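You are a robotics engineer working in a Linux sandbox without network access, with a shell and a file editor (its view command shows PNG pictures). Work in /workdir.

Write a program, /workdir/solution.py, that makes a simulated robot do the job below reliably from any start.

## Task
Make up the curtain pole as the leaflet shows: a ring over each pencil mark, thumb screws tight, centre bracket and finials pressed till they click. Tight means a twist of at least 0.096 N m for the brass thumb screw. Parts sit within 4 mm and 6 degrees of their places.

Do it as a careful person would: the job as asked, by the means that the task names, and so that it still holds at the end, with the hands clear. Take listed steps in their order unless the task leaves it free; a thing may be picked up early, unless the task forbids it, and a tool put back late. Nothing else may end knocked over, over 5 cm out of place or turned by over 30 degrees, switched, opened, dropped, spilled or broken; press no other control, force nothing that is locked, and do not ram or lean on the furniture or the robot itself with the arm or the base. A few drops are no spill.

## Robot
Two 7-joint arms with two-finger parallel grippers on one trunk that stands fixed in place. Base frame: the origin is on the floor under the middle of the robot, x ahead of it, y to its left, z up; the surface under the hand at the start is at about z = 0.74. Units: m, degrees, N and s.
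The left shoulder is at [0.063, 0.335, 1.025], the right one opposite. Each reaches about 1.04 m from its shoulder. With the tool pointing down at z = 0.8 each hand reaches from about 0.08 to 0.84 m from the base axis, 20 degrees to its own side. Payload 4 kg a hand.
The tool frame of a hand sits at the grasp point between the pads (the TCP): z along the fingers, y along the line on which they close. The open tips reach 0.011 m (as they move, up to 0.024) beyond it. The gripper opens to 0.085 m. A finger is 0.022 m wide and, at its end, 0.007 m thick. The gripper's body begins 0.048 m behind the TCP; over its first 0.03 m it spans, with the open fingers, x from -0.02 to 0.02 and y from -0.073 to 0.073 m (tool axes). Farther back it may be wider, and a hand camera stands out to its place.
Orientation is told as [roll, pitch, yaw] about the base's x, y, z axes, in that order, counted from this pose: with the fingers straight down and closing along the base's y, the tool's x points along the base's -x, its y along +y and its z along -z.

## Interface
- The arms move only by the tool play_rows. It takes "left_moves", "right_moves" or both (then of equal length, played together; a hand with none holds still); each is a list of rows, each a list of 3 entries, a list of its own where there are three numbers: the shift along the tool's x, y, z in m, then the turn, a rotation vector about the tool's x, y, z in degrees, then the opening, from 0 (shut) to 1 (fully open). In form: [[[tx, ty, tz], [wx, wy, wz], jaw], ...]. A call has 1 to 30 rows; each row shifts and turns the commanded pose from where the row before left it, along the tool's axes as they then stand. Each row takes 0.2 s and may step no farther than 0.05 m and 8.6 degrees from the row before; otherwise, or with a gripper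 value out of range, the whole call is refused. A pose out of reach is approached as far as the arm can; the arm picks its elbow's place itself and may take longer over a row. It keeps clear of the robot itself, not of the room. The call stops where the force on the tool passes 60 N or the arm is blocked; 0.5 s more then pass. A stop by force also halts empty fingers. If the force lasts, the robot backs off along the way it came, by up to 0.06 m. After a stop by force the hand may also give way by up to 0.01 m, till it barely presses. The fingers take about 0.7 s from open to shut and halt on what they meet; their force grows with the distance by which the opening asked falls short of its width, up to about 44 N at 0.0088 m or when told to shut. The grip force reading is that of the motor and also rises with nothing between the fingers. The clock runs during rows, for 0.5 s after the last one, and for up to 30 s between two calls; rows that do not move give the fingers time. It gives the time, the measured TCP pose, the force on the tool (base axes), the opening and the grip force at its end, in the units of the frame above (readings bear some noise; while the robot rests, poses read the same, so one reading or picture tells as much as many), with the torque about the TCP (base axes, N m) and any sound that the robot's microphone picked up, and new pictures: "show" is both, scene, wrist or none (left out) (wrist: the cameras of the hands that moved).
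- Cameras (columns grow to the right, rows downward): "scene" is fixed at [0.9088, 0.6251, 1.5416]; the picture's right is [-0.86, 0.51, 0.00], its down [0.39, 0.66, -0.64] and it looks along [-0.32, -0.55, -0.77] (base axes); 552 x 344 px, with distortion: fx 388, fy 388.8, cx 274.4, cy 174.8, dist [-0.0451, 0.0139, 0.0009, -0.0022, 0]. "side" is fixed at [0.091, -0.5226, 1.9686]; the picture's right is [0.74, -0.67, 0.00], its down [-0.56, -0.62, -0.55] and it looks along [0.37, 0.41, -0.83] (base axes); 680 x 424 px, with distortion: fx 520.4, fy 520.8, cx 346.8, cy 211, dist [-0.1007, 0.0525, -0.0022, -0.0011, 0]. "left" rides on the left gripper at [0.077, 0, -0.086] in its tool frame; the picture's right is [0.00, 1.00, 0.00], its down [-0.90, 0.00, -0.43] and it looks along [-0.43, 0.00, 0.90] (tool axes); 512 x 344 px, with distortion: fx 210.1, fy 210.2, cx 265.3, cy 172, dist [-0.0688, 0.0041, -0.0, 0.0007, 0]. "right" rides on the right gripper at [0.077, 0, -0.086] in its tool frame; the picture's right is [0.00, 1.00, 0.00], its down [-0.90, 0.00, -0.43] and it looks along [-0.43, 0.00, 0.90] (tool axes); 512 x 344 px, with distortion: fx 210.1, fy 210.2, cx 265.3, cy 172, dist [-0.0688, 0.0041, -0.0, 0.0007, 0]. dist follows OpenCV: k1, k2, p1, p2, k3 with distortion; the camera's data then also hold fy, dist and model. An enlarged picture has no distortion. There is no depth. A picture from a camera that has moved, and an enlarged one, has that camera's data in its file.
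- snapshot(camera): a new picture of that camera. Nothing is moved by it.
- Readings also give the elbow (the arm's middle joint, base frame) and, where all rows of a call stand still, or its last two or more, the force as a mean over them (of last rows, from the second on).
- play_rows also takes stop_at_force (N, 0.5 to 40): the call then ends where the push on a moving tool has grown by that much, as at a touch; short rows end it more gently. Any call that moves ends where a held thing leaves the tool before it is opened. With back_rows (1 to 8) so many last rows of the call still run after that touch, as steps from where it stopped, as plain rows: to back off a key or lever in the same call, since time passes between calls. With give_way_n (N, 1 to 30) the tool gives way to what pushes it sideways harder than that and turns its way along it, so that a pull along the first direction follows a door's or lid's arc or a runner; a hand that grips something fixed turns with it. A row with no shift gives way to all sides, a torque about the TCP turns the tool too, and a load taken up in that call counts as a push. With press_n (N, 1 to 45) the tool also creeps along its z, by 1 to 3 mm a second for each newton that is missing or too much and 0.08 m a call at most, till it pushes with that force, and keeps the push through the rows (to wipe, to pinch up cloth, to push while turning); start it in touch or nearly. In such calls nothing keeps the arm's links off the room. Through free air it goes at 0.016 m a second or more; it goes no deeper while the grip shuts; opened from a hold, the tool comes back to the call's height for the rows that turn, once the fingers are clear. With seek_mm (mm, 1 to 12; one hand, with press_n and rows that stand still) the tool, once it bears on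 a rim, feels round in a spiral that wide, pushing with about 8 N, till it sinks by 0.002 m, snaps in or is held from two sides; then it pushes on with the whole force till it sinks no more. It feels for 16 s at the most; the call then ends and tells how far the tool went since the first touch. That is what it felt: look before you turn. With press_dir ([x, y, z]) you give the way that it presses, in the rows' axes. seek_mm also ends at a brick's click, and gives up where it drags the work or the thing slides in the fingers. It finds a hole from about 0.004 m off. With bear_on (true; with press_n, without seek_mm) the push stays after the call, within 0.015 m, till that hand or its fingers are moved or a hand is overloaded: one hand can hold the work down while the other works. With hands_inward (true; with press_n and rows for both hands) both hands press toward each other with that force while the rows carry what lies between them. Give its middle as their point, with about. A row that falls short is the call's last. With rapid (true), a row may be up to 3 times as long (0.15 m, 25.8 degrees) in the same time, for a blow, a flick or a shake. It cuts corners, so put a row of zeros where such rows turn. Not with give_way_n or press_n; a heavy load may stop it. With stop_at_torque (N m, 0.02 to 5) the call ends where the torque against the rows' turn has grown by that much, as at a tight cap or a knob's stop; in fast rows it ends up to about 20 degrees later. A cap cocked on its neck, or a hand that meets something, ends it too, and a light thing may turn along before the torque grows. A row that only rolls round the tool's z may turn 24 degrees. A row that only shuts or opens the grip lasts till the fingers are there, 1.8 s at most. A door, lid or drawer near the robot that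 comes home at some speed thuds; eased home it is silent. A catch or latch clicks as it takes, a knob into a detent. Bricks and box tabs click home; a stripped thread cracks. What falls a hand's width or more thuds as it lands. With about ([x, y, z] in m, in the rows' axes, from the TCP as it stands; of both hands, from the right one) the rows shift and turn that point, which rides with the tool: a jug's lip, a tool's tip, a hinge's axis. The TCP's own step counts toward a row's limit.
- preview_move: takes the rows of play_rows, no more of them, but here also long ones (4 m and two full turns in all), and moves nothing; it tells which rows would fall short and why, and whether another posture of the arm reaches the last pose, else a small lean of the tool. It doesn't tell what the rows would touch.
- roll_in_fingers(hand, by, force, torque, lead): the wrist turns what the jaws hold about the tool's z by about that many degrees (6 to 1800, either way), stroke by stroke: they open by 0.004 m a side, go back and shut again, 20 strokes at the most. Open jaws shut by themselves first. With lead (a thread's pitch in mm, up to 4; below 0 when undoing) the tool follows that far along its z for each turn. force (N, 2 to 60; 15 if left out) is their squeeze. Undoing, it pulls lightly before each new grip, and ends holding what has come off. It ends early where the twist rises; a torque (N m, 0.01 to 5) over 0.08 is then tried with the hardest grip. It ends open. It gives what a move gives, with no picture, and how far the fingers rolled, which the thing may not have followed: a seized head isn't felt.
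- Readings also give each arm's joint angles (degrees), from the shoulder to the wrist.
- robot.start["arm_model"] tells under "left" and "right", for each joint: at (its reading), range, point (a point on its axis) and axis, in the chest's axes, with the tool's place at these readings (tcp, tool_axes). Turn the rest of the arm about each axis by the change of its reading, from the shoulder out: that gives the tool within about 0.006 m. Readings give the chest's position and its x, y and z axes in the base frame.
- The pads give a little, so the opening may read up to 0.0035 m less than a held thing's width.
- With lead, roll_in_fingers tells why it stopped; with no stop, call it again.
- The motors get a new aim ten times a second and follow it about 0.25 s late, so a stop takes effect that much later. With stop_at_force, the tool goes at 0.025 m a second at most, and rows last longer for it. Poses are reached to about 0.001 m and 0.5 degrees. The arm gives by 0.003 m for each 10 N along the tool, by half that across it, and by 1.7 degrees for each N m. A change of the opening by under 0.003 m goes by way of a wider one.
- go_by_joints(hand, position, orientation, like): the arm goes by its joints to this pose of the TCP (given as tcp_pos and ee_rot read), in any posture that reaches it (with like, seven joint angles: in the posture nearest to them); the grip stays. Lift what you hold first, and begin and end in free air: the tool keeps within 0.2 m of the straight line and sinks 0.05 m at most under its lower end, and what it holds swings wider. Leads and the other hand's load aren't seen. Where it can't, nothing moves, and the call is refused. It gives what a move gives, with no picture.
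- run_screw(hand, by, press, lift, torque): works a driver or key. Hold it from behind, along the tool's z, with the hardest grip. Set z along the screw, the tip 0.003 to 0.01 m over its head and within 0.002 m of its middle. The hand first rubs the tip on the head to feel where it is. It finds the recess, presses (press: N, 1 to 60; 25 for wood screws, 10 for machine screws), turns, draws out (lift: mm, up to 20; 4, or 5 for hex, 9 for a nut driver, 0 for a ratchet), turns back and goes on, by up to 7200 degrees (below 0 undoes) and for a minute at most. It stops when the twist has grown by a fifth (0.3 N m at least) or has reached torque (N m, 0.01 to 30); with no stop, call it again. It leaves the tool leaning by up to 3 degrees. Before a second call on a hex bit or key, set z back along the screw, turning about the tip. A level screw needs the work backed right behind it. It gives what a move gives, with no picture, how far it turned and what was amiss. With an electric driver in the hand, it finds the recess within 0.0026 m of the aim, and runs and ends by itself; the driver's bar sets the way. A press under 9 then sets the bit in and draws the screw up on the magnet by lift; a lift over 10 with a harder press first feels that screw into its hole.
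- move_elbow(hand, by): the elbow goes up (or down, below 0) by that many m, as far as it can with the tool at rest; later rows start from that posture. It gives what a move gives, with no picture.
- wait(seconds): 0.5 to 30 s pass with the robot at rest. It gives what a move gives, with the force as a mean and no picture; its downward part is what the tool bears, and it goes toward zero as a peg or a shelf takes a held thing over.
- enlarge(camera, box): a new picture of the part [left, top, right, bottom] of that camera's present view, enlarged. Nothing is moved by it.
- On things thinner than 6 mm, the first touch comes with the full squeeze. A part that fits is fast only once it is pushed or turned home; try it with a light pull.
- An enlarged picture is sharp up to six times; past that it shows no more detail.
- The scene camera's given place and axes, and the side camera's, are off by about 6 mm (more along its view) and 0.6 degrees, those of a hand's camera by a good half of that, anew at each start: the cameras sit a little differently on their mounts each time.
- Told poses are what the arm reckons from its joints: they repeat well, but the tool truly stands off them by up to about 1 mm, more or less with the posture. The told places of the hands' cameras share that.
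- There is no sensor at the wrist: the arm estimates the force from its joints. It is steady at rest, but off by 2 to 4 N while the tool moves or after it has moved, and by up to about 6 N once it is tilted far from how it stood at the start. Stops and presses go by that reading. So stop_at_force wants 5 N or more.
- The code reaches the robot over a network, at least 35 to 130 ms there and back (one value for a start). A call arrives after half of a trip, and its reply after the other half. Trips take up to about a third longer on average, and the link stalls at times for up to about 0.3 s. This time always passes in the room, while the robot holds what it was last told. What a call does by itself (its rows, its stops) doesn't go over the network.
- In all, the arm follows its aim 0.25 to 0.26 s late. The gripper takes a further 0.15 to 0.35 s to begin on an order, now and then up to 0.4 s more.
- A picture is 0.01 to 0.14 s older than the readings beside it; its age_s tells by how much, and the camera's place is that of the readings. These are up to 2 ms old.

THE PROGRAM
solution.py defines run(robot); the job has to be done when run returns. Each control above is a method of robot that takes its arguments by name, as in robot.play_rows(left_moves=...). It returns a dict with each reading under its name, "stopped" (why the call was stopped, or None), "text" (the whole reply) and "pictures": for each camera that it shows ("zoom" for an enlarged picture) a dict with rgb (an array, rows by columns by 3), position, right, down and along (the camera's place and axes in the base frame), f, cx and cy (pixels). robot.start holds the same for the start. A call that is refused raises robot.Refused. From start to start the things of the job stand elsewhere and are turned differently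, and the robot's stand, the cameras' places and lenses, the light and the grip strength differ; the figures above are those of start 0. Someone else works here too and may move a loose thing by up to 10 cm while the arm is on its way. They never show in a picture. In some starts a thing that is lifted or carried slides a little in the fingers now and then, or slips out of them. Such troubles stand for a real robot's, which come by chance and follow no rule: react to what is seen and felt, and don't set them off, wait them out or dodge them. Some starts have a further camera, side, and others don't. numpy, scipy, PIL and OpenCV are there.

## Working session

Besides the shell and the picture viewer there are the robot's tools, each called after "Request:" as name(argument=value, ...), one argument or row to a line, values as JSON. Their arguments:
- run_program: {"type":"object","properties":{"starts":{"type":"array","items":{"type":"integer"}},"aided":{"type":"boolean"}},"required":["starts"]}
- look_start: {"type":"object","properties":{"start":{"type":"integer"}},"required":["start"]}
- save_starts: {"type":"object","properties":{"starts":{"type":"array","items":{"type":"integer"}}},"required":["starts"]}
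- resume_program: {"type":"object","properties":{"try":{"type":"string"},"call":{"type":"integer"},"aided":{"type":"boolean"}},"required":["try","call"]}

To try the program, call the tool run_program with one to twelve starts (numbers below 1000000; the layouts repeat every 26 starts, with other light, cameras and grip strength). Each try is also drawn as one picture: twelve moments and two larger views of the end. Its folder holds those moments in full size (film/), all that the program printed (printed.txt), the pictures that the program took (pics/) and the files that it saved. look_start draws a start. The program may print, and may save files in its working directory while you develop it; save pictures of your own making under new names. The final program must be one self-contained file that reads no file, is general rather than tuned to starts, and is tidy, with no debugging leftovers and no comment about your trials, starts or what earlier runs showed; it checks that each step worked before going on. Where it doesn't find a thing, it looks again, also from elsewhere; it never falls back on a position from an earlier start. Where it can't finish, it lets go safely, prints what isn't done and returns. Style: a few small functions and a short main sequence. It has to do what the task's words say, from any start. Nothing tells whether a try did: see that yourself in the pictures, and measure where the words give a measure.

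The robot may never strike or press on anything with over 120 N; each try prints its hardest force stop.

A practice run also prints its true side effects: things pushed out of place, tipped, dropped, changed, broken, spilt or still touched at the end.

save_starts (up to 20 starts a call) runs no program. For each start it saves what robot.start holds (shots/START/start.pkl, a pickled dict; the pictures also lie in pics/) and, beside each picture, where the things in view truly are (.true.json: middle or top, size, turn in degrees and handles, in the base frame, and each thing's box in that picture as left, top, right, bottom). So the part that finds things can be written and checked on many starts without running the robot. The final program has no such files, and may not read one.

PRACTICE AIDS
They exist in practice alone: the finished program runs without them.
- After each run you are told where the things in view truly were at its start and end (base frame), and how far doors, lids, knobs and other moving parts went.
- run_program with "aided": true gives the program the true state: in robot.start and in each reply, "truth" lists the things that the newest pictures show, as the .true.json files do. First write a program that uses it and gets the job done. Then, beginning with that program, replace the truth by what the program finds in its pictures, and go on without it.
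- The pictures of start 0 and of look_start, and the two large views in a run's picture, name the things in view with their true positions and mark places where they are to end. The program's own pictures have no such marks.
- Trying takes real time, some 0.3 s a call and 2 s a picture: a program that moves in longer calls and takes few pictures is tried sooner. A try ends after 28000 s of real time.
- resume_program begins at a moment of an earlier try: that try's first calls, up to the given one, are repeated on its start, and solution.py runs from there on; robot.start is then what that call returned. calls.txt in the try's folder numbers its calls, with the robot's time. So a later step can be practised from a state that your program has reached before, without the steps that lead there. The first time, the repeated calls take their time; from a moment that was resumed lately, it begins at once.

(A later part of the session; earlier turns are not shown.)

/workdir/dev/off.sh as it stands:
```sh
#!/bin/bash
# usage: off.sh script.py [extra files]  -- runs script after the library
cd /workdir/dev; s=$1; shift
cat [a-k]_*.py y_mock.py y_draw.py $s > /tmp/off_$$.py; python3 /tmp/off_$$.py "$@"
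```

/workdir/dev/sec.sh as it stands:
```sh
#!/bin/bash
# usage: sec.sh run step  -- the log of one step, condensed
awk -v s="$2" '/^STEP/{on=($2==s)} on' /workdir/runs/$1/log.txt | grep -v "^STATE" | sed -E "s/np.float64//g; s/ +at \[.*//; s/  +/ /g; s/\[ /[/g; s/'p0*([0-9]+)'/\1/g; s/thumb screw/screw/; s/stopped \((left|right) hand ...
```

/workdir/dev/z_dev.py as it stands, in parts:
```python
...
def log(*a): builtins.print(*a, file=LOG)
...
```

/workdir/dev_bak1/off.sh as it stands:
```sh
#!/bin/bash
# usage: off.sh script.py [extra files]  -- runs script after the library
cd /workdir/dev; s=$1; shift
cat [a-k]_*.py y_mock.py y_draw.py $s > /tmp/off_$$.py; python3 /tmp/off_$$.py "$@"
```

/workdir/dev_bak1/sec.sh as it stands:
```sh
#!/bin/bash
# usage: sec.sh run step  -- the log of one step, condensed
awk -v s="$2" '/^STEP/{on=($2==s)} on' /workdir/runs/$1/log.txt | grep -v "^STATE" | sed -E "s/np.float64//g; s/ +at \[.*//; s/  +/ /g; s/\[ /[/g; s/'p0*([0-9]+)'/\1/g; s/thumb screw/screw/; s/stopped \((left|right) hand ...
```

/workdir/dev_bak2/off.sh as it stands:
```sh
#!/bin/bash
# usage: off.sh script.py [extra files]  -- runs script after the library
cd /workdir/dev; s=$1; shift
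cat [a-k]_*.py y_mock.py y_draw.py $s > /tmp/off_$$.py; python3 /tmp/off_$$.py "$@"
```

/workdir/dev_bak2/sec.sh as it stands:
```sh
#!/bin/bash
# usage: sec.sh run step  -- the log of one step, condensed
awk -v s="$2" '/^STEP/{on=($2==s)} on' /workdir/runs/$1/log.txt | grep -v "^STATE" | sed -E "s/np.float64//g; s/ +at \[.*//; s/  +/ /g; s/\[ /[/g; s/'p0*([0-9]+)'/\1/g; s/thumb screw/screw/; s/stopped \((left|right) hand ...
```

View /workdir/pics/m2.png

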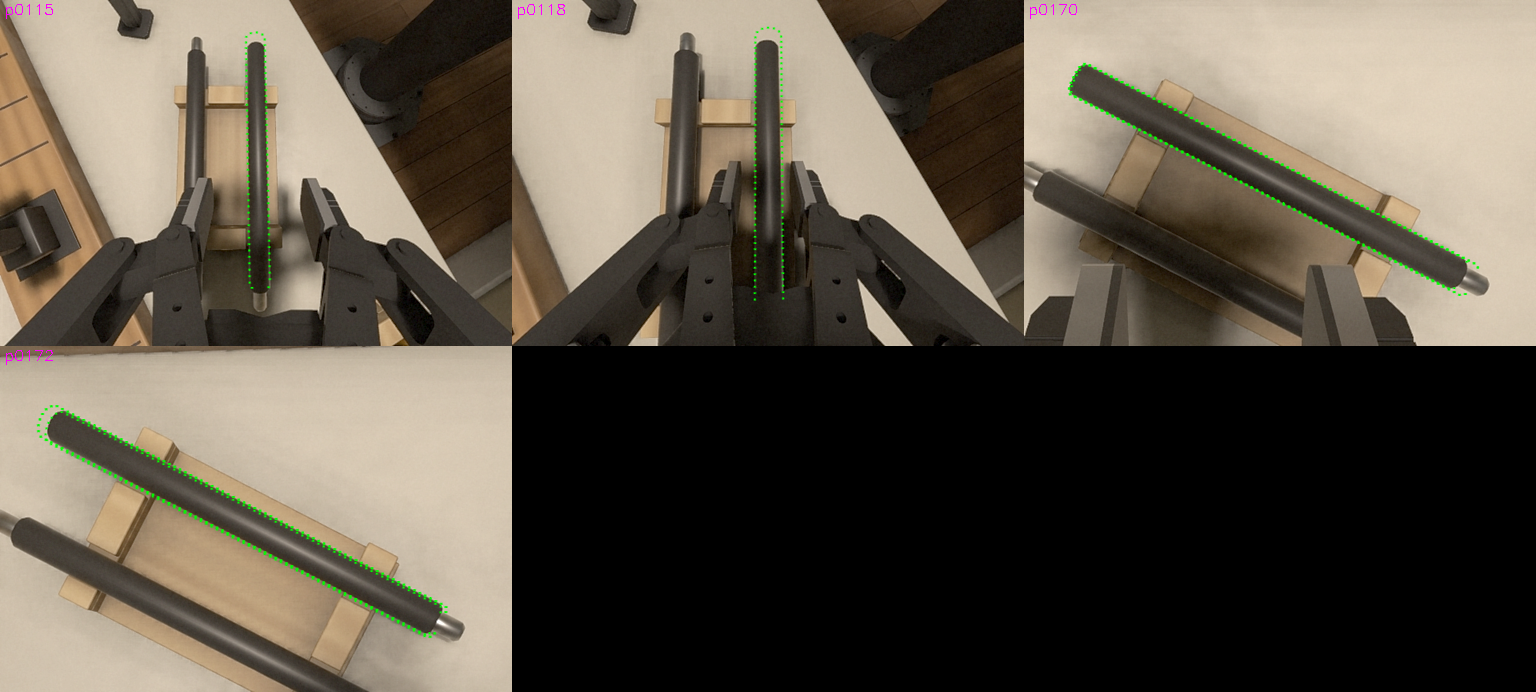

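```bash
cd /workdir/dev; for r in 221 227 231; do echo == $r; ./sec.sh 033_start$r 0 | grep -E "CLOSER|CAL" | cut -c1-200; grep -E "TROUBLE|PLACE|^END|SHORT|rests at" ../runs/033_start$r/log.txt | sed -E 's/  +/ /g' | cut -c1-150 | head -70; done
```

```text
== 221
CAL 0.9943342776203966 6
 CLOSER half pole [0.746 -0.1243 0.7639] [0.55 -0.84 0. ] [-0. 0. 1.]
 CLOSER half pole [0.6988 -0.1469 0.7638] [-0.55 0.84 0. ] [0. -0. 1.]
 CLOSER screw [0.653 0.3708 0.7505] [-0. 1. -0.08] [0.01 0.08 1. ]
 CLOSER screw [0.6272 0.0954 0.751 ] [0. 1. -0.] [0. 0. 1.]
 SHORT [-0.7738 0.3733 2.5175]
 PLACE centre bracket True [ 0.4 -0. -0.3] [ 0. 0.1 -0.1]
 SHORT [-0.3939 0.6139 1.186 ]
 PLACE half pole True [1.4 1. 0.2] [ 0.2 0. -0.1]
 SHORT [-0.4577 0.2865 0.9866]
 PLACE half pole True [-0.5 0.1 -0.5] [ 0.3 0. -0.7]
 screw rests at -0.8568680821396113
 PLACE thumb screw True [-0. -0.3 0.3] [-0. -0. -0.]
 screw rests at 0.9894494163250334
 PLACE thumb screw True [0.1 0. 0.4] [-0. -0. -0.]
 PLACE ring True [-0.1 0.9 0. ] [-0.5 4.5 0.2]
 PLACE ring True [1.5 0.3 0.4] [-0.1 -2. 0.9]
 PLACE ring True [1.3 0.5 0.4] [-0.3 -2. 0.4]
 PLACE ring True [0.7 0.3 0.1] [-0.2 -0.5 0.7]
 PLACE ring True [ 0.9 -0. 0.2] [-0.1 -2. 0.4]
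 PLACE ring True [ 1.8 -0.2 0.4] [ 0.1 -3. 0.1]
 PLACE end bracket True [0.3 0.5 0.1] [-0. 0.1 0. ]
 PLACE end bracket True [ 0.5 -0.6 0.2] [ 0.1 0.1 -0.1]
 SHORT [0.7403 1.9133 0.0949]
 PLACE finial True [0.2 0.4 0.1] [0. 0. 0.1]
 PLACE finial True [-0.5 -1.7 -0.4] [0.1 0. 0.2]
 PLACE centre bracket True [ 0.3 -0. -0.2] [-0. 0.1 0.1]
 PLACE half pole True [ 1. 0. -0.1] [-0. 0. 0.1]
 PLACE half pole True [ 0. 0. -0.3] [ 0. 0. -0.2]
 PLACE thumb screw True [ 0.1 -0.3 0.3] [-0. -0. -0.]
 PLACE thumb screw True [0.2 0.1 0.3] [ 0. -0. 0.]
 PLACE ring True [-0. 0.4 0. ] [-0.1 5.5 -1.6]
 PLACE ring True [1. 0.2 0.1] [ 0.2 -3.5 0.9]
 PLACE ring True [ 0.8 -0.6 0.1] [-0.7 -3.5 -0.3]
 PLACE ring True [-0.9 -0.4 -0.2] [-0.5 4.5 -0.6]
 PLACE ring True [ 0.1 -0.1 -0.1] [0. 0. 1.4]
 PLACE ring True [-1. -0.4 -0.3] [0.1 6. 2.3]
 PLACE ring True [-0.6 0. -0.2] [ 0.2 4.5 -0.1]
 PLACE ring True [-1. -0.7 -0.2] [0.2 6.5 2.7]
 PLACE ring True [-0.2 -0.2 -0.2] [ 0.2 3. -0.3]
 PLACE end bracket True [0.6 2.8 0.2] [-0.2 0.1 -0.1]
 PLACE end bracket True [ 0.3 -0.6 0.1] [ 0.1 0.1 -0.1]
 PLACE finial True [0.1 0.4 0.2] [0.1 0. 0.1]
 PLACE finial True [-0.6 -1.5 -0.4] [0.1 0. 0.2]
END real 1890 calls 982 pics 283
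== 227
CAL 0.9707876890975482 7
 CLOSER half pole [0.6161 -0.1012 0.769 ] [0.27 -0.96 -0.01] [-0.16 -0.06 0.99]
 CLOSER half pole [0.5642 -0.1094 0.7613] [-0.27 0.96 -0. ] [-0.08 -0.02 1. ]
 CLOSER screw [0.7526 0.2649 0.751 ] [0. 1. -0.] [0. 0. 1.]
 CLOSER screw [0.7474 0.3137 0.751 ] [0. 1. -0.] [0. 0. 1.]
 SHORT [-0.2068 -0.1975 2.3057]
 PLACE centre bracket True [-0.2 -0.2 -0.2] [ 0.1 -0.2 -0.1]
 SHORT [ 0.2651 0.0097 -0.5083]
 PLACE half pole True [2.2 1.1 0.6] [ 0.6 -0. -0.7]
 SHORT [ 0.8193 31.2296 1.5111]
 SHORT [ 3.3897 31.3324 -0.6044]
 SHORT [ 1.0992 30.6666 -0.5957]
TROUBLE right half pole the half pole does not go in ['fit_pole:1766']
 SHORT [ 0.2127 0.3081 -0.1989]
 PLACE half pole True [-0.2 -0.7 -0.2] [-0.2 0. 0.2]
TROUBLE left thumb screw the thumb screw has shifted in the fingers ['fit_screw:1872', 'start_screw:1777', 'fetch:1516', 'check_load:1417']
TROUBLE left thumb screw the thumb screw has shifted in the fingers ['fit_screw:1872', 'start_screw:1777', 'fetch:1516', 'check_load:1417']
 screw rests at 5.615345414599155
 screw rests at 3.064453375039328
 screw rests at 4.849525545893546
 PLACE thumb screw True [-0.8 -0.3 0. ] [ 0. -0. -0.]
 screw rests at -0.9315789878011904
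 PLACE thumb screw True [-0.8 -0.1 0.1] [-0. -0. -0.]
 PLACE ring True [-1.4 0.2 -0.1] [-0.4 8.5 0.4]
 PLACE ring True [-0.6 -0.3 -0. ] [-0.3 4.5 -0.1]
 PLACE ring True [-1.5 -0. -0.1] [-0.3 9. 0.8]
 PLACE ring True [-1.3 -0.6 -0.1] [-0.4 8. 0.2]
 PLACE ring True [ 0.4 -0. 0.1] [-0.3 -0.5 0.1]
 PLACE ring True [-1. 0.2 -0.1] [-0.3 6.5 0.9]
 PLACE ring True [0.4 0.1 0.2] [-0.4 0.5 0.6]
 PLACE ring True [-0.5 -0.1 0. ] [0.2 5. 0.3]
 PLACE ring True [-1.5 -0. -0.2] [ 0.5 10. -0.3]
 PLACE ring True [-1.4 0.1 -0.2] [ 0.4 8.5 -0.5]
TROUBLE right ring 1 the ring is not in its place ['hang_ring:1911', 'confirm:1701']
 PLACE ring True [-1.5 0.2 -0.2] [ 0.3 8. -0.4]
 PLACE ring True [-1.1 0.7 -0.2] [ 0.5 7. -0.6]
 PLACE ring True [-0. 0.2 -0. ] [ 0.4 -0.5 -0.5]
 PLACE ring True [-0.5 -0.2 -0. ] [0. 4. 0.3]
 PLACE ring True [1.3 0.1 0.4] [ 0.3 -3.5 0.8]
 PLACE end bracket True [0.3 0.4 0.1] [-0. 0. 0.]
 PLACE end bracket True [-0.3 -0.8 -0.1] [ 0.1 -0.1 -0. ]
 PLACE finial True [-0.4 1.1 -0.3] [-0.2 0. 0.1]
 PLACE finial True [-1. -0.6 -0.6] [0.2 0. 0. ]
 PLACE centre bracket True [-0.4 -0.2 -0.2] [ 0.1 0. -0.2]
 PLACE half pole True [ 0.3 -0. -0.1] [-0. 0. 0.1]
 PLACE half pole True [-0.6 0. -0.4] [ 0. 0. -0.2]
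 PLACE thumb screw True [0.3 0. 0.5] [0. 0. 0.]
 PLACE thumb screw True [-0.8 0. 0.1] [-0. -0. -0.]
 PLACE ring True [-0.1 -0.7 0.1] [0. 4.5 1. ]
 PLACE ring True [-0.2 -0. 0. ] [-0.4 3. 1.2]
 PLACE ring True [-1. -0.5 -0.2] [-0.9 5.5 1.8]
 PLACE ring True [-1.7 0.3 -0.2] [-0.4 8.5 0.8]
 PLACE ring True [0.1 0.2 0. ] [0.3 1. 0.2]
 PLACE ring True [-0.6 1.2 -0.2] [ 0.4 0. -1.2]
 PLACE ring True [-1.1 0.7 -0.3] [0.2 4. 0.1]
 PLACE ring True [0.7 0.8 0. ] [ 0.2 -5.5 0.2]
 PLACE ring True [-1.5 -0.6 -0.3] [ 0.1 7. -0.3]
 PLACE ring True [-1. 0.4 -0.3] [ 0.5 4. -0.8]
 PLACE end bracket True [0.1 0.4 0.1] [-0. 0. -0.]
 PLACE end bracket True [-0.5 -0.6 -0.1] [ 0.1 -0.1 -0. ]
 PLACE finial True [-0.3 1.1 -0.3] [-0.2 0. 0. ]
 PLACE finial True [-1. -0.7 -0.6] [0.2 0. 0. ]
END real 2894 calls 1558 pics 503
== 231
CAL 0.9942257217847769 7
 CLOSER half pole [0.6433 0.0425 0.7547] [0.1 0.99 0. ] [0.02 -0.01 1. ]
 CLOSER half pole [0.6948 0.0299 0.7584] [-0.1 -0.99 -0. ] [-0.02 0. 1. ]
 CLOSER screw [0.7164 0.1655 0.751 ] [0. 1. -0.] [0. 0. 1.]
 CLOSER screw [0.8189 0.3089 0.751 ] [0. 1. -0.] [0. 0. 1.]
 SHORT [-0.213 -0.0378 2.3678]
 PLACE centre bracket True [ 0.2 0.1 -0.4] [-0. 0. -0.2]
 SHORT [ 2.2605 -34.7797 2.2519]
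 SHORT [ 0.1449 -31.8018 -0.2353]
 SHORT [-0.1913 -5.305 0.459 ]
TROUBLE left half pole the half pole does not go in ['fit_pole:1766']
 SHORT [ 1.743 -0.2681 0.5958]
 PLACE half pole True [2. 0.8 0.2] [ 0.5 0. -0.9]
 SHORT [-0.2702 -0.2468 0.3244]
 PLACE half pole True [ 1.4 -0.6 0.1] [-0.5 -0. 0.6]
 screw rests at -0.5318684947136776
 PLACE thumb screw True [-0.2 0.3 0.2] [ 0. -0. 0.]
 screw rests at -2.475516523321147
 PLACE thumb screw True [-0.3 0.3 0.3] [-0. -0. -0.]
 PLACE ring True [0.5 0.4 0. ] [-1.2 0. 0.6]
 PLACE ring True [-1.1 -0.1 -0.1] [-0.3 6. -0.7]
 PLACE ring True [ 0.1 -0.3 0.2] [-0.1 1. 0. ]
 PLACE ring True [-0.7 0.1 -0.1] [-0.5 5.5 -0.5]
 PLACE ring True [1. 0.4 0.3] [-0.8 -3.5 0.4]
 PLACE ring True [-0. 0.1 0.1] [0.1 3. 0.1]
 PLACE ring True [-0.4 0. -0. ] [0.2 4.5 0.8]
 PLACE ring True [1.8 1.3 0.5] [ 0.3 -4. -0.8]
 PLACE end bracket True [-0.1 0.7 -0. ] [-0.1 -0. -0. ]
 PLACE end bracket True [ 0.2 -0.3 0.1] [-0. 0. 0.1]
 PLACE finial True [-0.6 14.2 -0.4] [-0.3 0. 0. ]
 PLACE finial True [-0.6 0.8 -0.4] [-0.3 0. -0. ]
TROUBLE left finial the finial has not clicked ['fit_finial:1992']
 PLACE finial True [-1. 0.6 -0.6] [-0.1 0. -0. ]
TROUBLE left finial the finial has not clicked ['fit_finial:1992']
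 PLACE finial True [-0.9 0.3 -0.6] [-0.1 0. -0. ]
TROUBLE left finial the finial has not clicked ['fit_finial:1992']
 PLACE finial True [-0.4 0.2 -0.5] [-0. 0. -0.1]
TROUBLE left finial the finial has not clicked ['fit_finial:1992']
 PLACE finial True [-1. 0.4 -0.7] [-0.1 0. -0.1]
TROUBLE left finial the finial has not clicked ['fit_finial:1992']
 PLACE finial True [-0.6 0.4 -0.7] [-0.1 0. -0.2]
TROUBLE left finial the finial has not clicked ['fit_finial:1992']
END real 2615 calls 1270 pics 349
```

```bash
cd /workdir/dev; cat > /tmp/rings.py <<'EOF'
import sys,re,ast
for run in sys.argv[1:]:
    print('==',run)
    for l in open(f'/workdir/runs/{run}/log.txt'):
        if l.startswith('STEP'): st=l.strip()
        if 'PLACE ring' in l: print('     ',st,' '.join(l.split()[3:]))
        if 'TRUE batten' in l:
            lst=ast.literal_eval(l[l.index('[('):l.rindex(']')+1]) if '[(' in l else []
            r=sorted([x for x in lst if 'ring' in x[0]],key=lambda x:-x[1][1])
            if r: print(st,' | '.join(f'{x[1][0]:.1f},{x[1][1]:.0f} y{x[2]:.0f} t{x[3]}' for x in r))
EOF
python3 /tmp/rings.py 033_start221 033_start227 033_start231
```

```text
== 033_start221
      STEP 7 left ring 1 [-0.1 0.9 0. ] [-0.5 4.5 0.2]
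STEP 7 left ring 1 -3.1,65 y0 t4
      STEP 8 left ring 2 [1.5 0.3 0.4] [-0.1 -2. 0.9]
STEP 8 left ring 2 -1.9,109 y1 t4 | -2.1,65 y0 t4
      STEP 9 left ring 3 [1.3 0.5 0.4] [-0.3 -2. 0.4]
STEP 9 left ring 3 -1.7,153 y0 t3 | -0.9,109 y0 t4 | -2.1,65 y-1 t4
      STEP 10 right ring 1 [0.7 0.3 0.1] [-0.2 -0.5 0.7]
STEP 10 right ring 1 -2.7,153 y0 t4 | -0.9,109 y0 t4 | -2.1,65 y0 t4 | -0.9,-64 y1 t2
      STEP 11 right ring 2 [ 0.9 -0. 0.2] [-0.1 -2. 0.4]
STEP 11 right ring 2 -2.7,153 y0 t4 | -0.9,109 y0 t4 | -2.1,65 y0 t4 | -0.9,-64 y1 t2 | -1.1,-108 y1 t3
      STEP 12 right ring 3 [ 1.8 -0.2 0.4] [ 0.1 -3. 0.1]
STEP 12 right ring 3 -2.7,153 y0 t4 | -0.9,109 y0 t4 | -2.1,65 y0 t4 | -0.9,-63 y1 t2 | -1.1,-108 y1 t3 | -1.3,-152 y1 t5
STEP 13 left end bracket -1.7,153 y-1 t5 | 0.1,109 y0 t3 | -1.2,66 y-2 t5 | -0.9,-64 y1 t2 | -1.1,-108 y1 t3 | -1.3,-152 y1 t5
STEP 14 right end bracket -1.7,153 y-1 t5 | 0.1,109 y0 t3 | -1.2,66 y-2 t5 | 0.1,-63 y3 t0 | -1.1,-107 y3 t6 | -1.4,-151 y3 t6
STEP 15 left finial -1.7,152 y-1 t4 | 1.1,107 y0 t4 | -1.1,64 y-2 t5 | 0.1,-63 y3 t0 | -0.1,-107 y3 t6 | -0.3,-152 y4 t6
STEP 16 right finial -0.7,152 y-1 t4 | 1.1,107 y0 t4 | -0.1,64 y-2 t5 | 0.1,-64 y2 t0 | -1.1,-108 y3 t6 | -0.3,-152 y3 t6
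      STEP 22 left ring 1 [-0. 0.4 0. ] [-0.1 5.5 -1.6]
      STEP 22 left ring 1 [1. 0.2 0.1] [ 0.2 -3.5 0.9]
      STEP 23 left ring 2 [ 0.8 -0.6 0.1] [-0.7 -3.5 -0.3]
      STEP 24 left ring 3 [-0.9 -0.4 -0.2] [-0.5 4.5 -0.6]
      STEP 25 right ring 1 [ 0.1 -0.1 -0.1] [0. 0. 1.4]
      STEP 26 right ring 2 [-1. -0.4 -0.3] [0.1 6. 2.3]
      STEP 26 right ring 2 [-0.6 0. -0.2] [ 0.2 4.5 -0.1]
      STEP 27 right ring 3 [-1. -0.7 -0.2] [0.2 6.5 2.7]
      STEP 27 right ring 3 [-0.2 -0.2 -0.2] [ 0.2 3. -0.3]
STEP 99 withdraw -0.7,152 y-1 t4 | 1.1,107 y0 t4 | 1.9,64 y1 t5 | 0.1,-64 y2 t0 | -0.1,-108 y0 t4 | 0.7,-152 y0 t2
== 033_start227
      STEP 7 left ring 1 [-1.4 0.2 -0.1] [-0.4 8.5 0.4]
      STEP 7 left ring 1 [-0.6 -0.3 -0. ] [-0.3 4.5 -0.1]
STEP 7 left ring 1 1.9,63 y-1 t4
      STEP 8 left ring 2 [-1.5 -0. -0.1] [-0.3 9. 0.8]
      STEP 8 left ring 2 [-1.3 -0.6 -0.1] [-0.4 8. 0.2]
      STEP 8 left ring 2 [ 0.4 -0. 0.1] [-0.3 -0.5 0.1]
STEP 8 left ring 2 4.1,108 y-1 t1 | 1.9,63 y-1 t4
      STEP 9 left ring 3 [-1. 0.2 -0.1] [-0.3 6.5 0.9]
      STEP 9 left ring 3 [0.4 0.1 0.2] [-0.4 0.5 0.6]
STEP 9 left ring 3 5.4,151 y0 t0 | 4.1,107 y-1 t1 | 1.9,63 y-1 t4
      STEP 10 right ring 1 [-0.5 -0.1 0. ] [0.2 5. 0.3]
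      STEP 10 right ring 1 [-1.5 -0. -0.2] [ 0.5 10. -0.3]
      STEP 10 right ring 1 [-1.4 0.1 -0.2] [ 0.4 8.5 -0.5]
      STEP 10 right ring 1 [-1.5 0.2 -0.2] [ 0.3 8. -0.4]
      STEP 10 right ring 1 [-1.1 0.7 -0.2] [ 0.5 7. -0.6]
      STEP 10 right ring 1 [-0. 0.2 -0. ] [ 0.4 -0.5 -0.5]
STEP 10 right ring 1 5.4,151 y0 t0 | 4.1,107 y-1 t1 | 1.9,63 y-1 t4 | 0.1,-64 y-1 t0
      STEP 11 right ring 2 [-0.5 -0.2 -0. ] [0. 4. 0.3]
STEP 11 right ring 2 5.4,151 y0 t0 | 4.1,107 y-1 t1 | 1.9,63 y-1 t4 | 0.1,-64 y-1 t0 | -0.1,-108 y0 t4
      STEP 12 right ring 3 [1.3 0.1 0.4] [ 0.3 -3.5 0.8]
STEP 12 right ring 3 5.4,151 y0 t0 | 4.1,107 y-1 t1 | 1.9,63 y-1 t4 | 0.1,-64 y-1 t0 | -0.1,-108 y0 t4 | 1.7,-152 y1 t3
STEP 13 left end bracket -0.7,152 y1 t6 | 0.1,108 y1 t3 | -0.1,64 y1 t4 | 0.1,-63 y-1 t0 | -0.1,-107 y0 t4 | 1.6,-151 y1 t3
STEP 14 right end bracket -0.6,151 y1 t6 | 0.1,107 y1 t3 | -0.1,63 y1 t4 | 0.1,-64 y-2 t0 | -1.1,-108 y0 t5 | -0.3,-152 y0 t5
STEP 15 left finial -0.7,152 y1 t6 | 0.1,108 y1 t3 | -0.1,63 y1 t4 | 0.1,-64 y-2 t0 | -2.1,-108 y0 t5 | -0.3,-152 y0 t5
STEP 16 right finial 0.4,151 y1 t6 | 1.1,108 y1 t3 | -0.1,63 y1 t4 | 0.1,-63 y-2 t0 | -1.1,-107 y0 t5 | 0.6,-151 y0 t5
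      STEP 22 left ring 1 [-0.1 -0.7 0.1] [0. 4.5 1. ]
      STEP 23 left ring 2 [-0.2 -0. 0. ] [-0.4 3. 1.2]
      STEP 24 left ring 3 [-1. -0.5 -0.2] [-0.9 5.5 1.8]
      STEP 24 left ring 3 [-1.7 0.3 -0.2] [-0.4 8.5 0.8]
      STEP 24 left ring 3 [0.1 0.2 0. ] [0.3 1. 0.2]
      STEP 25 right ring 1 [-0.6 1.2 -0.2] [ 0.4 0. -1.2]
      STEP 26 right ring 2 [-1.1 0.7 -0.3] [0.2 4. 0.1]
      STEP 27 right ring 3 [0.7 0.8 0. ] [ 0.2 -5.5 0.2]
      STEP 27 right ring 3 [-1.5 -0.6 -0.3] [ 0.1 7. -0.3]
      STEP 27 right ring 3 [-1. 0.4 -0.3] [ 0.5 4. -0.8]
STEP 99 withdraw 1.3,152 y0 t1 | 1.1,108 y1 t3 | -0.1,63 y1 t4 | 0.1,-63 y-2 t0 | -1.1,-107 y0 t4 | -2.3,-152 y-1 t5
== 033_start231
      STEP 7 left ring 1 [0.5 0.4 0. ] [-1.2 0. 0.6]
STEP 7 left ring 1 2.2,64 y1 t1
      STEP 8 left ring 2 [-1.1 -0.1 -0.1] [-0.3 6. -0.7]
      STEP 8 left ring 2 [ 0.1 -0.3 0.2] [-0.1 1. 0. ]
STEP 8 left ring 2 2.8,108 y0 t1 | 2.2,64 y1 t1
      STEP 9 left ring 3 [-0.7 0.1 -0.1] [-0.5 5.5 -0.5]
      STEP 9 left ring 3 [1. 0.4 0.3] [-0.8 -3.5 0.4]
STEP 9 left ring 3 5.3,153 y0 t4 | 2.8,108 y0 t1 | 2.2,64 y1 t1
      STEP 10 right ring 1 [-0. 0.1 0.1] [0.1 3. 0.1]
STEP 10 right ring 1 5.3,153 y0 t4 | 2.8,108 y0 t1 | 2.2,64 y1 t1 | 0.8,-64 y1 t3
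      STEP 11 right ring 2 [-0.4 0. -0. ] [0.2 4.5 0.8]
STEP 11 right ring 2 5.3,153 y0 t4 | 2.8,108 y0 t1 | 2.2,64 y1 t1 | 0.8,-64 y1 t3 | 1.2,-108 y1 t4
      STEP 12 right ring 3 [1.8 1.3 0.5] [ 0.3 -4. -0.8]
STEP 12 right ring 3 5.3,153 y0 t4 | 2.8,108 y0 t1 | 2.2,64 y1 t1 | 0.8,-64 y1 t3 | 2.2,-108 y1 t5 | 4.7,-151 y0 t5
STEP 13 left end bracket 0.3,152 y2 t4 | -0.3,107 y2 t1 | 0.2,64 y3 t0 | 0.8,-64 y1 t3 | 2.2,-108 y1 t4 | 4.7,-151 y0 t5
STEP 14 right end bracket 0.3,153 y2 t4 | -0.3,107 y2 t1 | 0.2,64 y3 t0 | -0.2,-64 y0 t3 | 0.2,-108 y0 t5 | 2.7,-151 y-2 t6
STEP 99 withdraw -0.0,152 y2 t4 | -1.4,107 y2 t0 | -0.6,64 y2 t1 | -0.4,-64 y-1 t4 | 0.3,-108 y0 t5 | 2.1,-151 y-2 t5
```

```bash
cd /workdir/dev; ./sec.sh 033_start231 15 | cut -c1-210 | awk '/TROUBLE/{n++} n<1' | sed -E 's/the force on the tool changed.*//'
```

```text
STEP 15 left finial
 PLAN finial left grip 0 0.3 direct
 #963 1535.2 go r0 [0.6 -0.38 1.0401] [0.0 21.9 -180.0] F [-3.4 -3.1 -0.6] g 0.022 0.0 [11, 18, 25, 91, -15, 51, 18] 
 #964 1540.9 go l0 [0.6476 -0.1614 0.8392] [-0.3 -34.9 0.3] F [-1.5 2.8 -0.6] g 0.0296 0.1 [41, 62, -22, 58, 61, 53, 97] 
 #965 1542.0 pl l1 [0.6475 -0.1613 0.839] [-0.3 -34.9 0.3] F [-1.7 2.8 0.29] g 0.0496 0.1 
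 fit finial [966] d=[-0.81 -1.06 0.09] r=[-0.01 0. 0.21] q=1.00 n=139
 #967 1543.4 pl l1 [0.6475 -0.1613 0.839] [-0.3 -34.9 0.3] F [-1.33 2.57 0.52] g 0.0467 0.1 
 #968 1544.7 pl l4 [0.6875 -0.1618 0.7824] [-0.3 -34.8 0.3] F [-1.0 3.1 1.1] g 0.0467 0.0 
 fit finial [969] d=[0.1 0.45 -0.03] r=[-0.01 -0. 0.28] q=0.96 n=183
 #970 1546.7 pl l1 [0.6873 -0.1619 0.7828] [-0.3 -34.9 0.3] F [-1.08 2.94 1.25] g 0.0325 39.9 
 fit finial [971] d=[0.18 -0.52 -0.01] r=[-0. -0. 0.18] q=0.97 n=145
 #972 1548.1 pl l4 [0.687 -0.1614 0.8416] [-0.2 -34.8 0.3] F [-0.9 3.3 0.1] g 0.0325 40.1 
 #973 1549.5 go l0 [0.6667 -0.162 0.9898] [-0.4 -34.9 0.6] F [-0.1 2.6 0.4] g 0.0325 39.2 [42, 56, -22, 41, 49, 68, 116] 
 #974 1552.1 go l0 [0.7286 0.0165 0.9095] [-16.5 7.5 42.7] F [-0.7 3.1 0.2] g 0.0325 40.2 [12, 62, -28, 36, 12, 73, 111] 
 #975 1554.8 go l0 [0.803 0.2059 0.9902] [-24.7 52.4 72.9] F [-1.7 6.7 -0.2] g 0.0325 39.4 [-17, 69, -32, 30, -27, 78, 105] 
 #976 1556.1 go l0 [0.8231 0.2059 0.8748] [-25.5 52.5 72.2] F [-3.6 7.5 -0.5] g 0.0325 40.0 [-16, 80, -32, 26, -26, 75, 112] 
 fit finial [977] d=[-1. 0.74 -0.05] r=[-0.28 -0.21 0.22] q=0.96 n=125
 fit finial [977] d=[-0.77 0.59 -0.29] r=[-0.67 -1.26 0.57] q=0.94 n=125
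 fit batten [978] d=[3.39 -0.86 0.03] r=[-0. 0. -0.05] q=0.94 n=123
 fit batten [978] d=[-1.53 -0.88 0.02] r=[-0. 0. -0.11] q=0.98 n=123
 fit batten [978] d=[-1.67 -0.84 0.01] r=[-0. -0. -0.01] q=0.26 n=122
 fit batten [978] d=[3.39 -0.03 0.01] r=[-0. 0. -0.05] q=0.54 n=125
 fit batten [978] d=[3.4 -0.18 0.01] r=[-0. 0. -0.07] q=0.54 n=123
 fit batten [978] d=[3.39 0.24 0. ] r=[-0. 0. -0.06] q=0.48 n=136
 fit batten [978] d=[3.39 -0.4 0.01] r=[-0. 0. -0.07] q=0.51 n=130
 fit batten [978] d=[3.37 -0.17 0. ] r=[-0. 0. -0.04] q=0.38 n=137
 fit batten [978] d=[3.38 0.46 0. ] r=[-0. 0. -0.07] q=0.51 n=129
 #979 1558.4 pl r1 [0.6001 -0.3798 1.0398] [0.0 21.9 -180.0] F [-2.27 -2.19 -1.67] g 0.0 29.4 
 #980 1561.1 go r0 [0.8161 -0.3123 0.8523] [0.0 20.0 -147.5] F [-2.8 -2.3 -2.3] g 0.0 30.6 [-7, 61, -11, 46, -2, 57, 37] 
 #981 1562.4 pl r3 [0.8328 -0.3007 0.7964] [0.0 20.0 -147.0] F [-2.4 -2.1 -0.8] g 0.0 30.2 
 #982 1564.6 pl r8 {'press_n': 25, 'bear_on': True} [0.8356 -0.3008 0.79] [0.4 20.6 -146.8] F [-8.67 -1.56 15.73] g 0.0 29.6 
 #983 1565.5 pl l2 [0.8254 0.2047 0.8357] [-26.1 52.7 72.2] F [-2.5 5.9 0.2] g 0.0325 39.9 
 fit finial [984] d=[0.12 0.03 -0.28] r=[0.12 -0.02 -0.08] q=0.95 n=128
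 fit finial [984] d=[0.52 0.09 -0.78] r=[0.28 -1.03 -0.18] q=0.97 n=125
 fit batten [985] d=[0.22 0.48 0.02] r=[-0. 0. -0.03] q=0.99 n=129
 #986 1567.2 pl l1 [0.8272 0.206 0.8359] [-26.1 52.6 72.2] F [-1.8 6.0 -0.6] g 0.0325 39.6 
 #987 1568.8 pl l5 {'stop_at_force': 8} [0.8281 0.185 0.8355] [-25.9 52.5 72.2] F [-3.3 7.5 -1.5] g 0.0325 40.0 {'heard': 'snap'}
 #988 1570.9 pl l8 {'press_n': 1} [0.8273 0.198 0.8353] [-26.0 52.5 72.0] F [-3.22 6.03 -0.5] g 0.0325 39.4 
 #989 1572.0 pl l1 [0.828 0.1977 0.8355] [-26.1 52.6 72.0] F [-2.31 6.69 -0.42] g 0.0403 0.1 
 #990 1573.2 pl l3 [0.8163 0.2457 0.8679] [-26.0 52.5 72.0] F [-4.2 6.0 0.5] g 0.0403 0.0 
 #991 1574.3 pl r2 [0.8342 -0.3012 0.7953] [0.1 20.3 -147.0] F [-1.7 -1.6 -1.2] g 0.0 30.3 
 #992 1575.4 pl r3 [0.8153 -0.3111 0.8513] [0.3 20.0 -147.4] F [0.2 -3.5 -0.8] g 0.0 29.4 
 #993 1578.1 go r0 [0.5997 -0.3802 1.0399] [-0.1 21.9 -179.8] F [-0.7 -1.2 0.0] g 0.0 30.2 [-25, 20, -25, 90, 9, 50, -2] 
 #994 1580.2 go l0 [0.7972 0.2453 0.9896] [-26.0 52.7 72.1] F [-2.7 6.7 0.6] g 0.0403 0.0 [-22, 70, -42, 30, -18, 79, 105] 
 #995 1586.6 go l0 [0.7211 0.3264 0.8091] [-13.0 4.2 154.1] F [-0.2 0.1 -0.6] g 0.0403 0.1 [-11, 60, -38, 65, 51, 62, -8] 
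 #996 1593.1 go l0 [0.7483 0.1628 0.8878] [-0.1 55.0 -177.1] F [-2.0 4.2 1.0] g 0.0403 0.0 [-2, 52, -40, 100, 124, 49, -122] 
 fit batten [997] d=[-0.12 -0.8 0.13] r=[-0. 0. 0.09] q=0.85 n=320
 fit batten [997] d=[1.03 -0.74 0.14] r=[-0. -0. 0.28] q=0.68 n=328
 fit batten [997] d=[0.01 -0.82 0.11] r=[-0. 0. -0.01] q=0.46 n=309
 fit batten [997] d=[-0.09 0.4 -0. ] r=[0. 0. 0.09] q=0.43 n=281
 fit batten [997] d=[-0.07 0.59 -0. ] r=[0. 0. 0.1] q=0.37 n=319
 fit batten [997] d=[-0.11 -0.86 0. ] r=[-0. 0. 0.09] q=0.47 n=297
 fit batten [997] d=[-0.06 -0.07 0. ] r=[-0. 0. 0.09] q=0.33 n=299
 fit batten [997] d=[-0.13 1.74 -0. ] r=[-0. 0. 0.09] q=0.43 n=302
 fit batten [997] d=[-0.02 -0.89 0.01] r=[-0. 0. 0.08] q=0.30 n=283
 fit finial [998] d=[0.05 -1.94 0. ] r=[-0.02 0. 0.03] q=0.11 n=213
 fit finial [998] d=[0.45 -0.31 0.13] r=[0.02 0. -0.03] q=0.09 n=219
 fit finial [998] d=[-0.44 -1.33 -0.12] r=[0.02 -0. -0.16] q=0.17 n=230
 fit finial [998] d=[-0.52 2.86 -0.16] r=[0.07 0.01 -0.03] q=0.30 n=227
 fit finial [998] d=[0.06 1.63 -0. ] r=[-0.01 0. 0.01] q=0.07 n=165
 fit finial [998] d=[-0.58 -1.83 -0.4 ] r=[-0.28 0.01 0.04] q=0.82 n=227
 fit finial [998] d=[0.69 -0.13 0.19] r=[0.03 -0. -0.05] q=0.18 n=131
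 fit finial [998] d=[-0.03 -0.17 -0.01] r=[0.06 -0. -0.09] q=0.07 n=225
 fit finial [998] d=[0.1 0.35 0.02] r=[0. -0. -0.01] q=0.09 n=117
 PLACE finial True [-0.6 14.2 -0.4] [-0.3 0. 0. ]
 #999 1600.2 go l0 [0.6001 0.3799 1.0392] [-0.1 21.7 -180.0] F [-0.1 3.4 -1.3] g 0.0403 0.2 [-37, 24, -44, 89, 21, 53, -12] 
 #1000 1601.2 pl r1 [0.6 -0.38 1.04] [-0.1 21.9 -179.8] F [-0.53 -2.3 -1.0] g 0.0 29.6 
 #1001 1604.1 go r0 [0.8163 -0.312 0.8524] [0.1 19.8 -147.0] F [-1.1 -1.3 -1.2] g 0.0 30.4 [-7, 61, -12, 45, -1, 58, 36] 
 #1002 1605.2 pl r3 [0.834 -0.3011 0.7968] [0.2 19.9 -147.0] F [-1.7 -1.9 0.4] g 0.0 29.6 
 #1003 1607.4 pl r8 {'press_n': 25, 'bear_on': True} [0.8364 -0.3011 0.7902] [0.6 20.5 -147.0] F [-8.01 -1.98 16.7] g 0.0 30.0 
 #1004 1608.8 pl l1 [0.5992 0.3797 1.0399] [-0.1 21.8 -179.9] F [-0.59 2.7 0.6] g 0.0 27.2 
 #1005 1612.3 go l0 [0.8028 0.2852 0.8641] [45.2 -45.2 -122.7] F [-3.9 6.3 0.8] g 0.0 28.0 [-28, 74, -32, 47, -34, 62, -41] 
 #1006 1613.6 pl l3 [0.8225 0.2376 0.8336] [45.2 -45.1 -122.7] F [-3.4 6.2 0.1] g 0.0 28.2 
 #1007 1615.7 pl l8 {'press_n': 12} [0.823 0.2243 0.8341] [45.2 -45.2 -122.7] F [-3.59 7.12 -0.23] g 0.0 27.4 
 #1008 1617.9 pl l8 {'press_n': 20} [0.8257 0.216 0.8348] [45.0 -44.7 -121.9] F [-4.24 14.02 -0.1] g 0.0 30.4 
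 #1009 1620.0 pl l8 {'press_n': 28} [0.8277 0.2115 0.8348] [45.0 -44.4 -121.2] F [-5.24 24.23 0.87] g 0.0 29.8 
 #1010 1622.2 pl l8 {'press_n': 1} [0.823 0.2231 0.8335] [45.2 -45.1 -122.7] F [-3.14 10.37 -0.02] g 0.0 27.1 
 #1011 1623.7 pl l4 [0.8029 0.2855 0.8647] [45.2 -45.1 -122.7] F [-4.0 6.4 0.4] g 0.0 27.5 
 #1012 1624.6 pl r2 [0.8369 -0.3057 0.7945] [0.7 20.3 -147.2] F [-0.7 -0.9 -0.2] g 0.0 29.9 
 #1013 1625.9 pl r3 [0.816 -0.3116 0.8522] [0.2 19.9 -146.8] F [-0.9 -1.0 -1.4] g 0.0 30.1 
 #1014 1628.7 go r0 [0.5999 -0.3794 1.0401] [-0.1 22.2 179.7] F [-2.1 -0.8 -1.3] g 0.0 30.3 [-25, 20, -26, 90, 10, 50, -2] 
 #1015 1630.0 go l0 [0.7837 0.2852 0.9901] [45.0 -45.0 -122.5] F [-3.2 6.6 0.2] g 0.0 27.2 [-30, 62, -33, 50, -34, 67, -50] 
 #1016 1634.2 go l0 [0.6764 0.3019 0.8553] [8.1 4.6 -128.1] F [-0.3 2.4 -1.0] g 0.0 27.4 [-17, 51, -38, 75, 34, 56, -77] 
 #1017 1638.6 go l0 [0.7283 0.1612 0.9897] [0.0 54.8 -176.9] F [-1.2 2.9 0.1] g 0.0 27.8 [-5, 41, -46, 100, 107, 46, -108] 
 #1018 1640.9 go l0 [0.7486 0.1617 0.8885] [0.0 54.8 -176.9] F [-2.2 3.2 0.8] g 0.0 27.0 [-2, 52, -40, 100, 124, 49, -122] 
 fit batten [1019] d=[2.55 -4.28 0.1 ] r=[-0. 0. 0.04] q=0.98 n=267
 fit finial [1020] d=[-0.11 1.73 -0. ] r=[0.02 0. -0.04] q=0.12 n=227
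 fit finial [1020] d=[-0.26 1.3 -0.06] r=[0. -0. -0.06] q=0.11 n=225
 fit finial [1020] d=[0.29 1.4 0.13] r=[-0.07 -0. 0.1 ] q=0.13 n=230
 fit finial [1020] d=[-0.16 -0.44 -0.05] r=[0.02 -0. -0.01] q=0.11 n=227
 fit finial [1020] d=[0.08 -2.3 -0.07] r=[0. 0.01 -0.04] q=0.36 n=228
 fit finial [1020] d=[-0.18 3.01 0.02] r=[-0.05 -0. -0.05] q=0.14 n=229
 fit finial [1020] d=[0.02 2.58 0.01] r=[-0.06 0.01 -0.07] q=0.84 n=228
 fit finial [1020] d=[0.04 0.11 0.03] r=[-0.02 -0. 0.02] q=0.05 n=229
 fit finial [1020] d=[0.17 -0.37 0.05] r=[0.03 0. -0.02] q=0.17 n=158
 PLACE finial True [-0.6 0.8 -0.4] [-0.3 0. -0. ]
 #1021 1647.6 go l0 [0.6 0.3799 1.0401] [0.0 22.1 180.0] F [1.3 2.6 0.2] g 0.0 27.1 [-37, 23, -44, 90, 21, 52, -11] 
 #1022 1648.6 pl r1 [0.6 -0.3796 1.0399] [-0.1 22.2 179.8] F [-1.89 -0.52 -0.22] g 0.0 29.5 
 #1023 1651.4 go r0 [0.8203 -0.3162 0.8522] [0.1 19.8 -147.0] F [-1.2 -2.7 -1.2] g 0.0 30.4 [-7, 62, -11, 43, -2, 59, 37] 
 #1024 1652.7 pl r3 [0.8365 -0.3056 0.7964] [0.1 19.9 -147.0] F [-0.8 -0.8 -0.5] g 0.0 30.2 
 #1025 1654.8 pl r8 {'press_n': 25, 'bear_on': True} [0.8393 -0.3051 0.79] [0.5 20.5 -146.9] F [-9.55 -0.69 15.52] g 0.0 30.0 
 #1026 1656.3 pl l1 [0.5996 0.3803 1.0399] [0.0 22.1 180.0] F [-0.45 2.46 0.17] g 0.0 27.3 
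 #1027 1660.8 go l0 [0.8094 0.2753 0.8393] [78.8 -27.9 -154.2] F [-4.4 7.3 0.2] g 0.0 27.9 [-28, 88, -31, 37, -52, 74, 0] 
 #1028 1661.9 pl l3 [0.8308 0.2204 0.8291] [78.8 -27.9 -154.2] F [-4.0 8.7 0.4] g 0.0 27.2 
 #1029 1664.1 pl l8 {'press_n': 12} [0.831 0.2128 0.8299] [78.8 -27.8 -154.1] F [-4.82 8.41 0.43] g 0.0 29.4 
 #1030 1666.2 pl l8 {'press_n': 20} [0.8327 0.2125 0.8301] [78.7 -27.7 -153.6] F [-5.14 17.87 1.59] g 0.0 29.3 
 #1031 1668.4 pl l8 {'press_n': 28} [0.8346 0.2074 0.8303] [78.5 -27.6 -153.0] F [-5.74 24.28 1.87] g 0.0 29.9 
 #1032 1670.5 pl l8 {'press_n': 1} [0.8306 0.2189 0.8287] [78.7 -27.8 -154.2] F [-4.43 10.01 0.52] g 0.0 27.3 
 #1033 1671.9 pl l4 [0.8093 0.2754 0.8393] [78.8 -28.3 -154.2] F [-4.7 7.4 -0.3] g 0.0 27.5 
 #1034 1672.8 pl r2 [0.841 -0.3098 0.793] [0.7 20.5 -147.2] F [-2.3 -2.0 -0.9] g 0.0 29.8 
 #1035 1673.9 pl r3 [0.8192 -0.3166 0.8525] [0.0 19.8 -147.0] F [-2.4 -1.1 -0.8] g 0.0 29.7 
```

```bash
cd /workdir/dev; ./off.sh y_plain.txt 033_start231 997 998 1020; ./sec.sh 033_start227 5 | cut -c1-210 | sed -E 's/the force on the tool changed.*//' | grep -vE "^ (fit (ring|end|finial|pole cr|centre|half)|askew|eyelet|CLOSER (ring|end|fin|half))" | grep -vE "go [lr]0 \[0\.(5|6)[0-9]* -?0\.[0-9]* 1\.0[234]" | grep -E "fit screw|TROUBLE|PLAN|rests|CLOSER|^ screw|stop_at" | head -70
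```

```text
 PLAN screw left grip 0 0.1 direct
 fit screw [302] d=[1.17 -0.51 0.02] r=[0. 0. 0.16] q=0.95 n=104
 fit screw [305] d=[0.11 -0.56 0.01] r=[-0. -0. -0.08] q=1.00 n=142
 fit screw [308] d=[-0.74 -0.08 0.01] r=[0. 0. -0.05] q=1.00 n=95
 fit screw [313] d=[0.14 -0.21 -0.01] r=[0.05 0.16 0.03] q=0.34 n=83
 fit screw [313] d=[1.47 -0.28 -1.77] r=[0.28 -0.21 0.18] q=0.47 n=80
TROUBLE left screw the thumb screw has shifted in the fingers ['fit_screw:1872', 'start_screw:1777', 'fetch:1516', 'check_load:1417']
 #316 599.5 pl l1 {'stop_at_force': 15} [0.7914 -0.0623 0.9304] [0.1 44.9 -165.9] F [3.6 0.4 -1.2] g 0.0196 21.7 
 fit screw block [322, 324] d=[1.46 -0.01 0.01] r=[0. -0. 0.17] q=0.93 n=159
 screw block 0.88 [0.669 0.331 0.749] False 0
 fit screw [322, 324] d=[-1.18 1.01 -0. ] r=[-0. 0. 0.08] q=0.93 n=42
 fit screw [322, 324] d=[-0.57 -1.08 -0. ] r=[-0. 0. -0.31] q=0.49 n=45
 fit screw [322, 324] d=[0.15 -0.02 -0. ] r=[0. 0. 0.03] q=0.66 n=41
 fit screw [322, 324] d=[0.26 0.46 0.81] r=[-1.59 0.09 -1.07] q=0.83 n=41
 fit screw [322, 324] d=[-1.18 1.01 -0. ] r=[-0. 0. 0.08] q=0.93 n=42
 fit screw [322, 324] d=[-0.57 -1.08 -0. ] r=[-0. 0. -0.31] q=0.49 n=45
 fit screw [322, 324] d=[0.15 -0.02 -0. ] r=[0. 0. 0.03] q=0.66 n=41
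 screw 0.8 [0.748 0.314 0.751] True 3
 fit screw [336] d=[-0.18 0.1 -0.18] r=[-0.02 -0.02 -0.01] q=1.00 n=77
 fit screw [336] d=[-0.12 0.1 -0.36] r=[-0.11 0.35 -0.08] q=1.00 n=77
 #338 644.7 pl l7 {'stop_at_force': 7} [0.7015 -0.0304 0.7768] [-0.4 44.7 89.9] F [3.4 0.4 4.0] g 0.0196 20.6 
 fit screw [342, 345] d=[0. -0. 0.] r=[0. 0. -0.] q=0.00 n=0
 fit screw [342, 345] d=[0. 0. 0.] r=[0. 0. 0.] q=0.00 n=0
 fit screw [342, 345] d=[0. 0. -0.] r=[-0. -0. 0.] q=0.00 n=0
 fit screw [342, 345] d=[0.47 0.6 0.78] r=[2.99 -0. 0.24] q=0.67 n=114
 fit screw [342, 345] d=[0. -0. 0.] r=[0. 0. -0.] q=0.00 n=0
 fit screw [342, 345] d=[0. 0. 0.] r=[0. 0. 0.] q=0.00 n=0
 fit screw [342, 345] d=[0. 0. -0.] r=[-0. -0. 0.] q=0.00 n=0
 CLOSER screw [0.7005 -0.0394 0.7518] [0.97 -0.25 -0.01] [0. -0.05 1. ]
 fit screw [390, 392] d=[-0.26 -0.67 -0.01] r=[-0. 0. -0.07] q=0.77 n=114
 fit screw [390, 392] d=[2.18 -1.6 0. ] r=[0. -0. 0.58] q=0.33 n=130
 fit screw [390, 392] d=[2.04 0.85 0.02] r=[-0. 0. -0.26] q=0.45 n=111
 fit screw [390, 392] d=[-0.36 -0.76 -0.1 ] r=[-1.5 1.45 0.08] q=0.78 n=114
 fit screw [390, 392] d=[-0.36 -0.76 -0.1 ] r=[-1.5 1.45 0.08] q=0.78 n=114
 fit screw [390, 392] d=[1.69 -1.43 3.35] r=[3.5 -0.47 -0.73] q=0.37 n=131
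 fit screw [390, 392] d=[-1.31 -2.33 8.85] r=[-1.01 -0.52 0.04] q=0.79 n=114
 CLOSER screw [0.7476 0.3133 0.751 ] [-0. 1. -0.] [0. 0. 1.]
 PLAN screw left grip 0 0.1 direct
 fit screw [395] d=[-0.45 -0.3 -0. ] r=[-0. -0. -0.13] q=0.93 n=103
 fit screw [398] d=[-0.09 0.2 0.02] r=[-0. -0. -0.03] q=1.00 n=142
 fit screw [400] d=[-1.58 -0.02 0.01] r=[0. 0. -0.03] q=1.00 n=97
 fit screw [405] d=[0.52 -0.01 0.31] r=[0.01 0.08 0. ] q=0.30 n=88
 fit screw [405] d=[1.3 -0.05 -0.86] r=[0.04 0.71 0.03] q=0.34 n=90
TROUBLE left screw the thumb screw has shifted in the fingers ['fit_screw:1872', 'start_screw:1777', 'fetch:1516', 'check_load:1417']
 #408 766.2 pl l1 {'stop_at_force': 15} [0.7909 -0.0619 0.929] [0.2 45.1 -165.6] F [4.2 2.1 -0.5] g 0.0196 21.0 
 fit screw block [414, 416] d=[1.26 0.4 0.01] r=[0. -0. 0.26] q=0.94 n=158
 screw block 0.91 [0.669 0.331 0.749] False 0
 fit screw [414, 416] d=[1.57 0.98 -0. ] r=[-0. 0. 0.06] q=0.90 n=42
 fit screw [414, 416] d=[0.48 -0.79 -0. ] r=[-0. -0. -0.41] q=0.50 n=46
 fit screw [414, 416] d=[-0.26 0.3 -0. ] r=[0. 0. 0.05] q=0.68 n=41
 fit screw [414, 416] d=[0.08 -0.59 1.28] r=[-0.63 0.24 -0.14] q=0.82 n=44
 fit screw [414, 416] d=[1.57 0.98 -0. ] r=[-0. 0. 0.06] q=0.90 n=42
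 fit screw [414, 416] d=[0.48 -0.79 -0. ] r=[-0. -0. -0.41] q=0.50 n=46
 fit screw [414, 416] d=[-0.26 0.3 -0. ] r=[0. 0. 0.05] q=0.68 n=41
 screw 0.82 [0.748 0.314 0.751] True 2
 fit screw [428] d=[0.18 -0.09 0.14] r=[0.02 0.13 0.02] q=1.00 n=78
 fit screw [428] d=[0.27 -0.08 0.09] r=[0.07 -0.14 0.06] q=1.00 n=77
 #430 812.1 pl l7 {'stop_at_force': 7} [0.7019 -0.031 0.7776] [-0.1 44.8 90.1] F [2.1 0.4 4.6] g 0.0196 21.1 
 fit screw [434, 437] d=[0. -0. 0.] r=[0. 0. -0.] q=0.00 n=0
 fit screw [434, 437] d=[0. 0. 0.] r=[0. 0. 0.] q=0.00 n=0
 fit screw [434, 437] d=[0. 0. -0.] r=[-0. -0. 0.] q=0.00 n=0
 fit screw [434, 437] d=[0.79 -0.34 1.26] r=[2.47 0.74 0.34] q=0.60 n=116
 fit screw [434, 437] d=[0. -0. 0.] r=[0. 0. -0.] q=0.00 n=0
 fit screw [434, 437] d=[0. 0. 0.] r=[0. 0. 0.] q=0.00 n=0
 fit screw [434, 437] d=[0. 0. -0.] r=[-0. -0. 0.] q=0.00 n=0
 CLOSER screw [0.7008 -0.0403 0.7523] [0.97 -0.25 -0.02] [0.01 -0.04 1. ]
 fit screw [482, 484] d=[-0.21 -0.35 -0.01] r=[-0. 0. -0.24] q=0.77 n=115
 fit screw [482, 484] d=[1.04 -1.54 0. ] r=[0. -0. 0.79] q=0.32 n=130
 fit screw [482, 484] d=[-0.31 -0.48 -0.08] r=[-1.8 1.56 -0.27] q=0.78 n=115
 fit screw [482, 484] d=[-0.31 -0.48 -0.08] r=[-1.8 1.56 -0.27] q=0.78 n=115
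```

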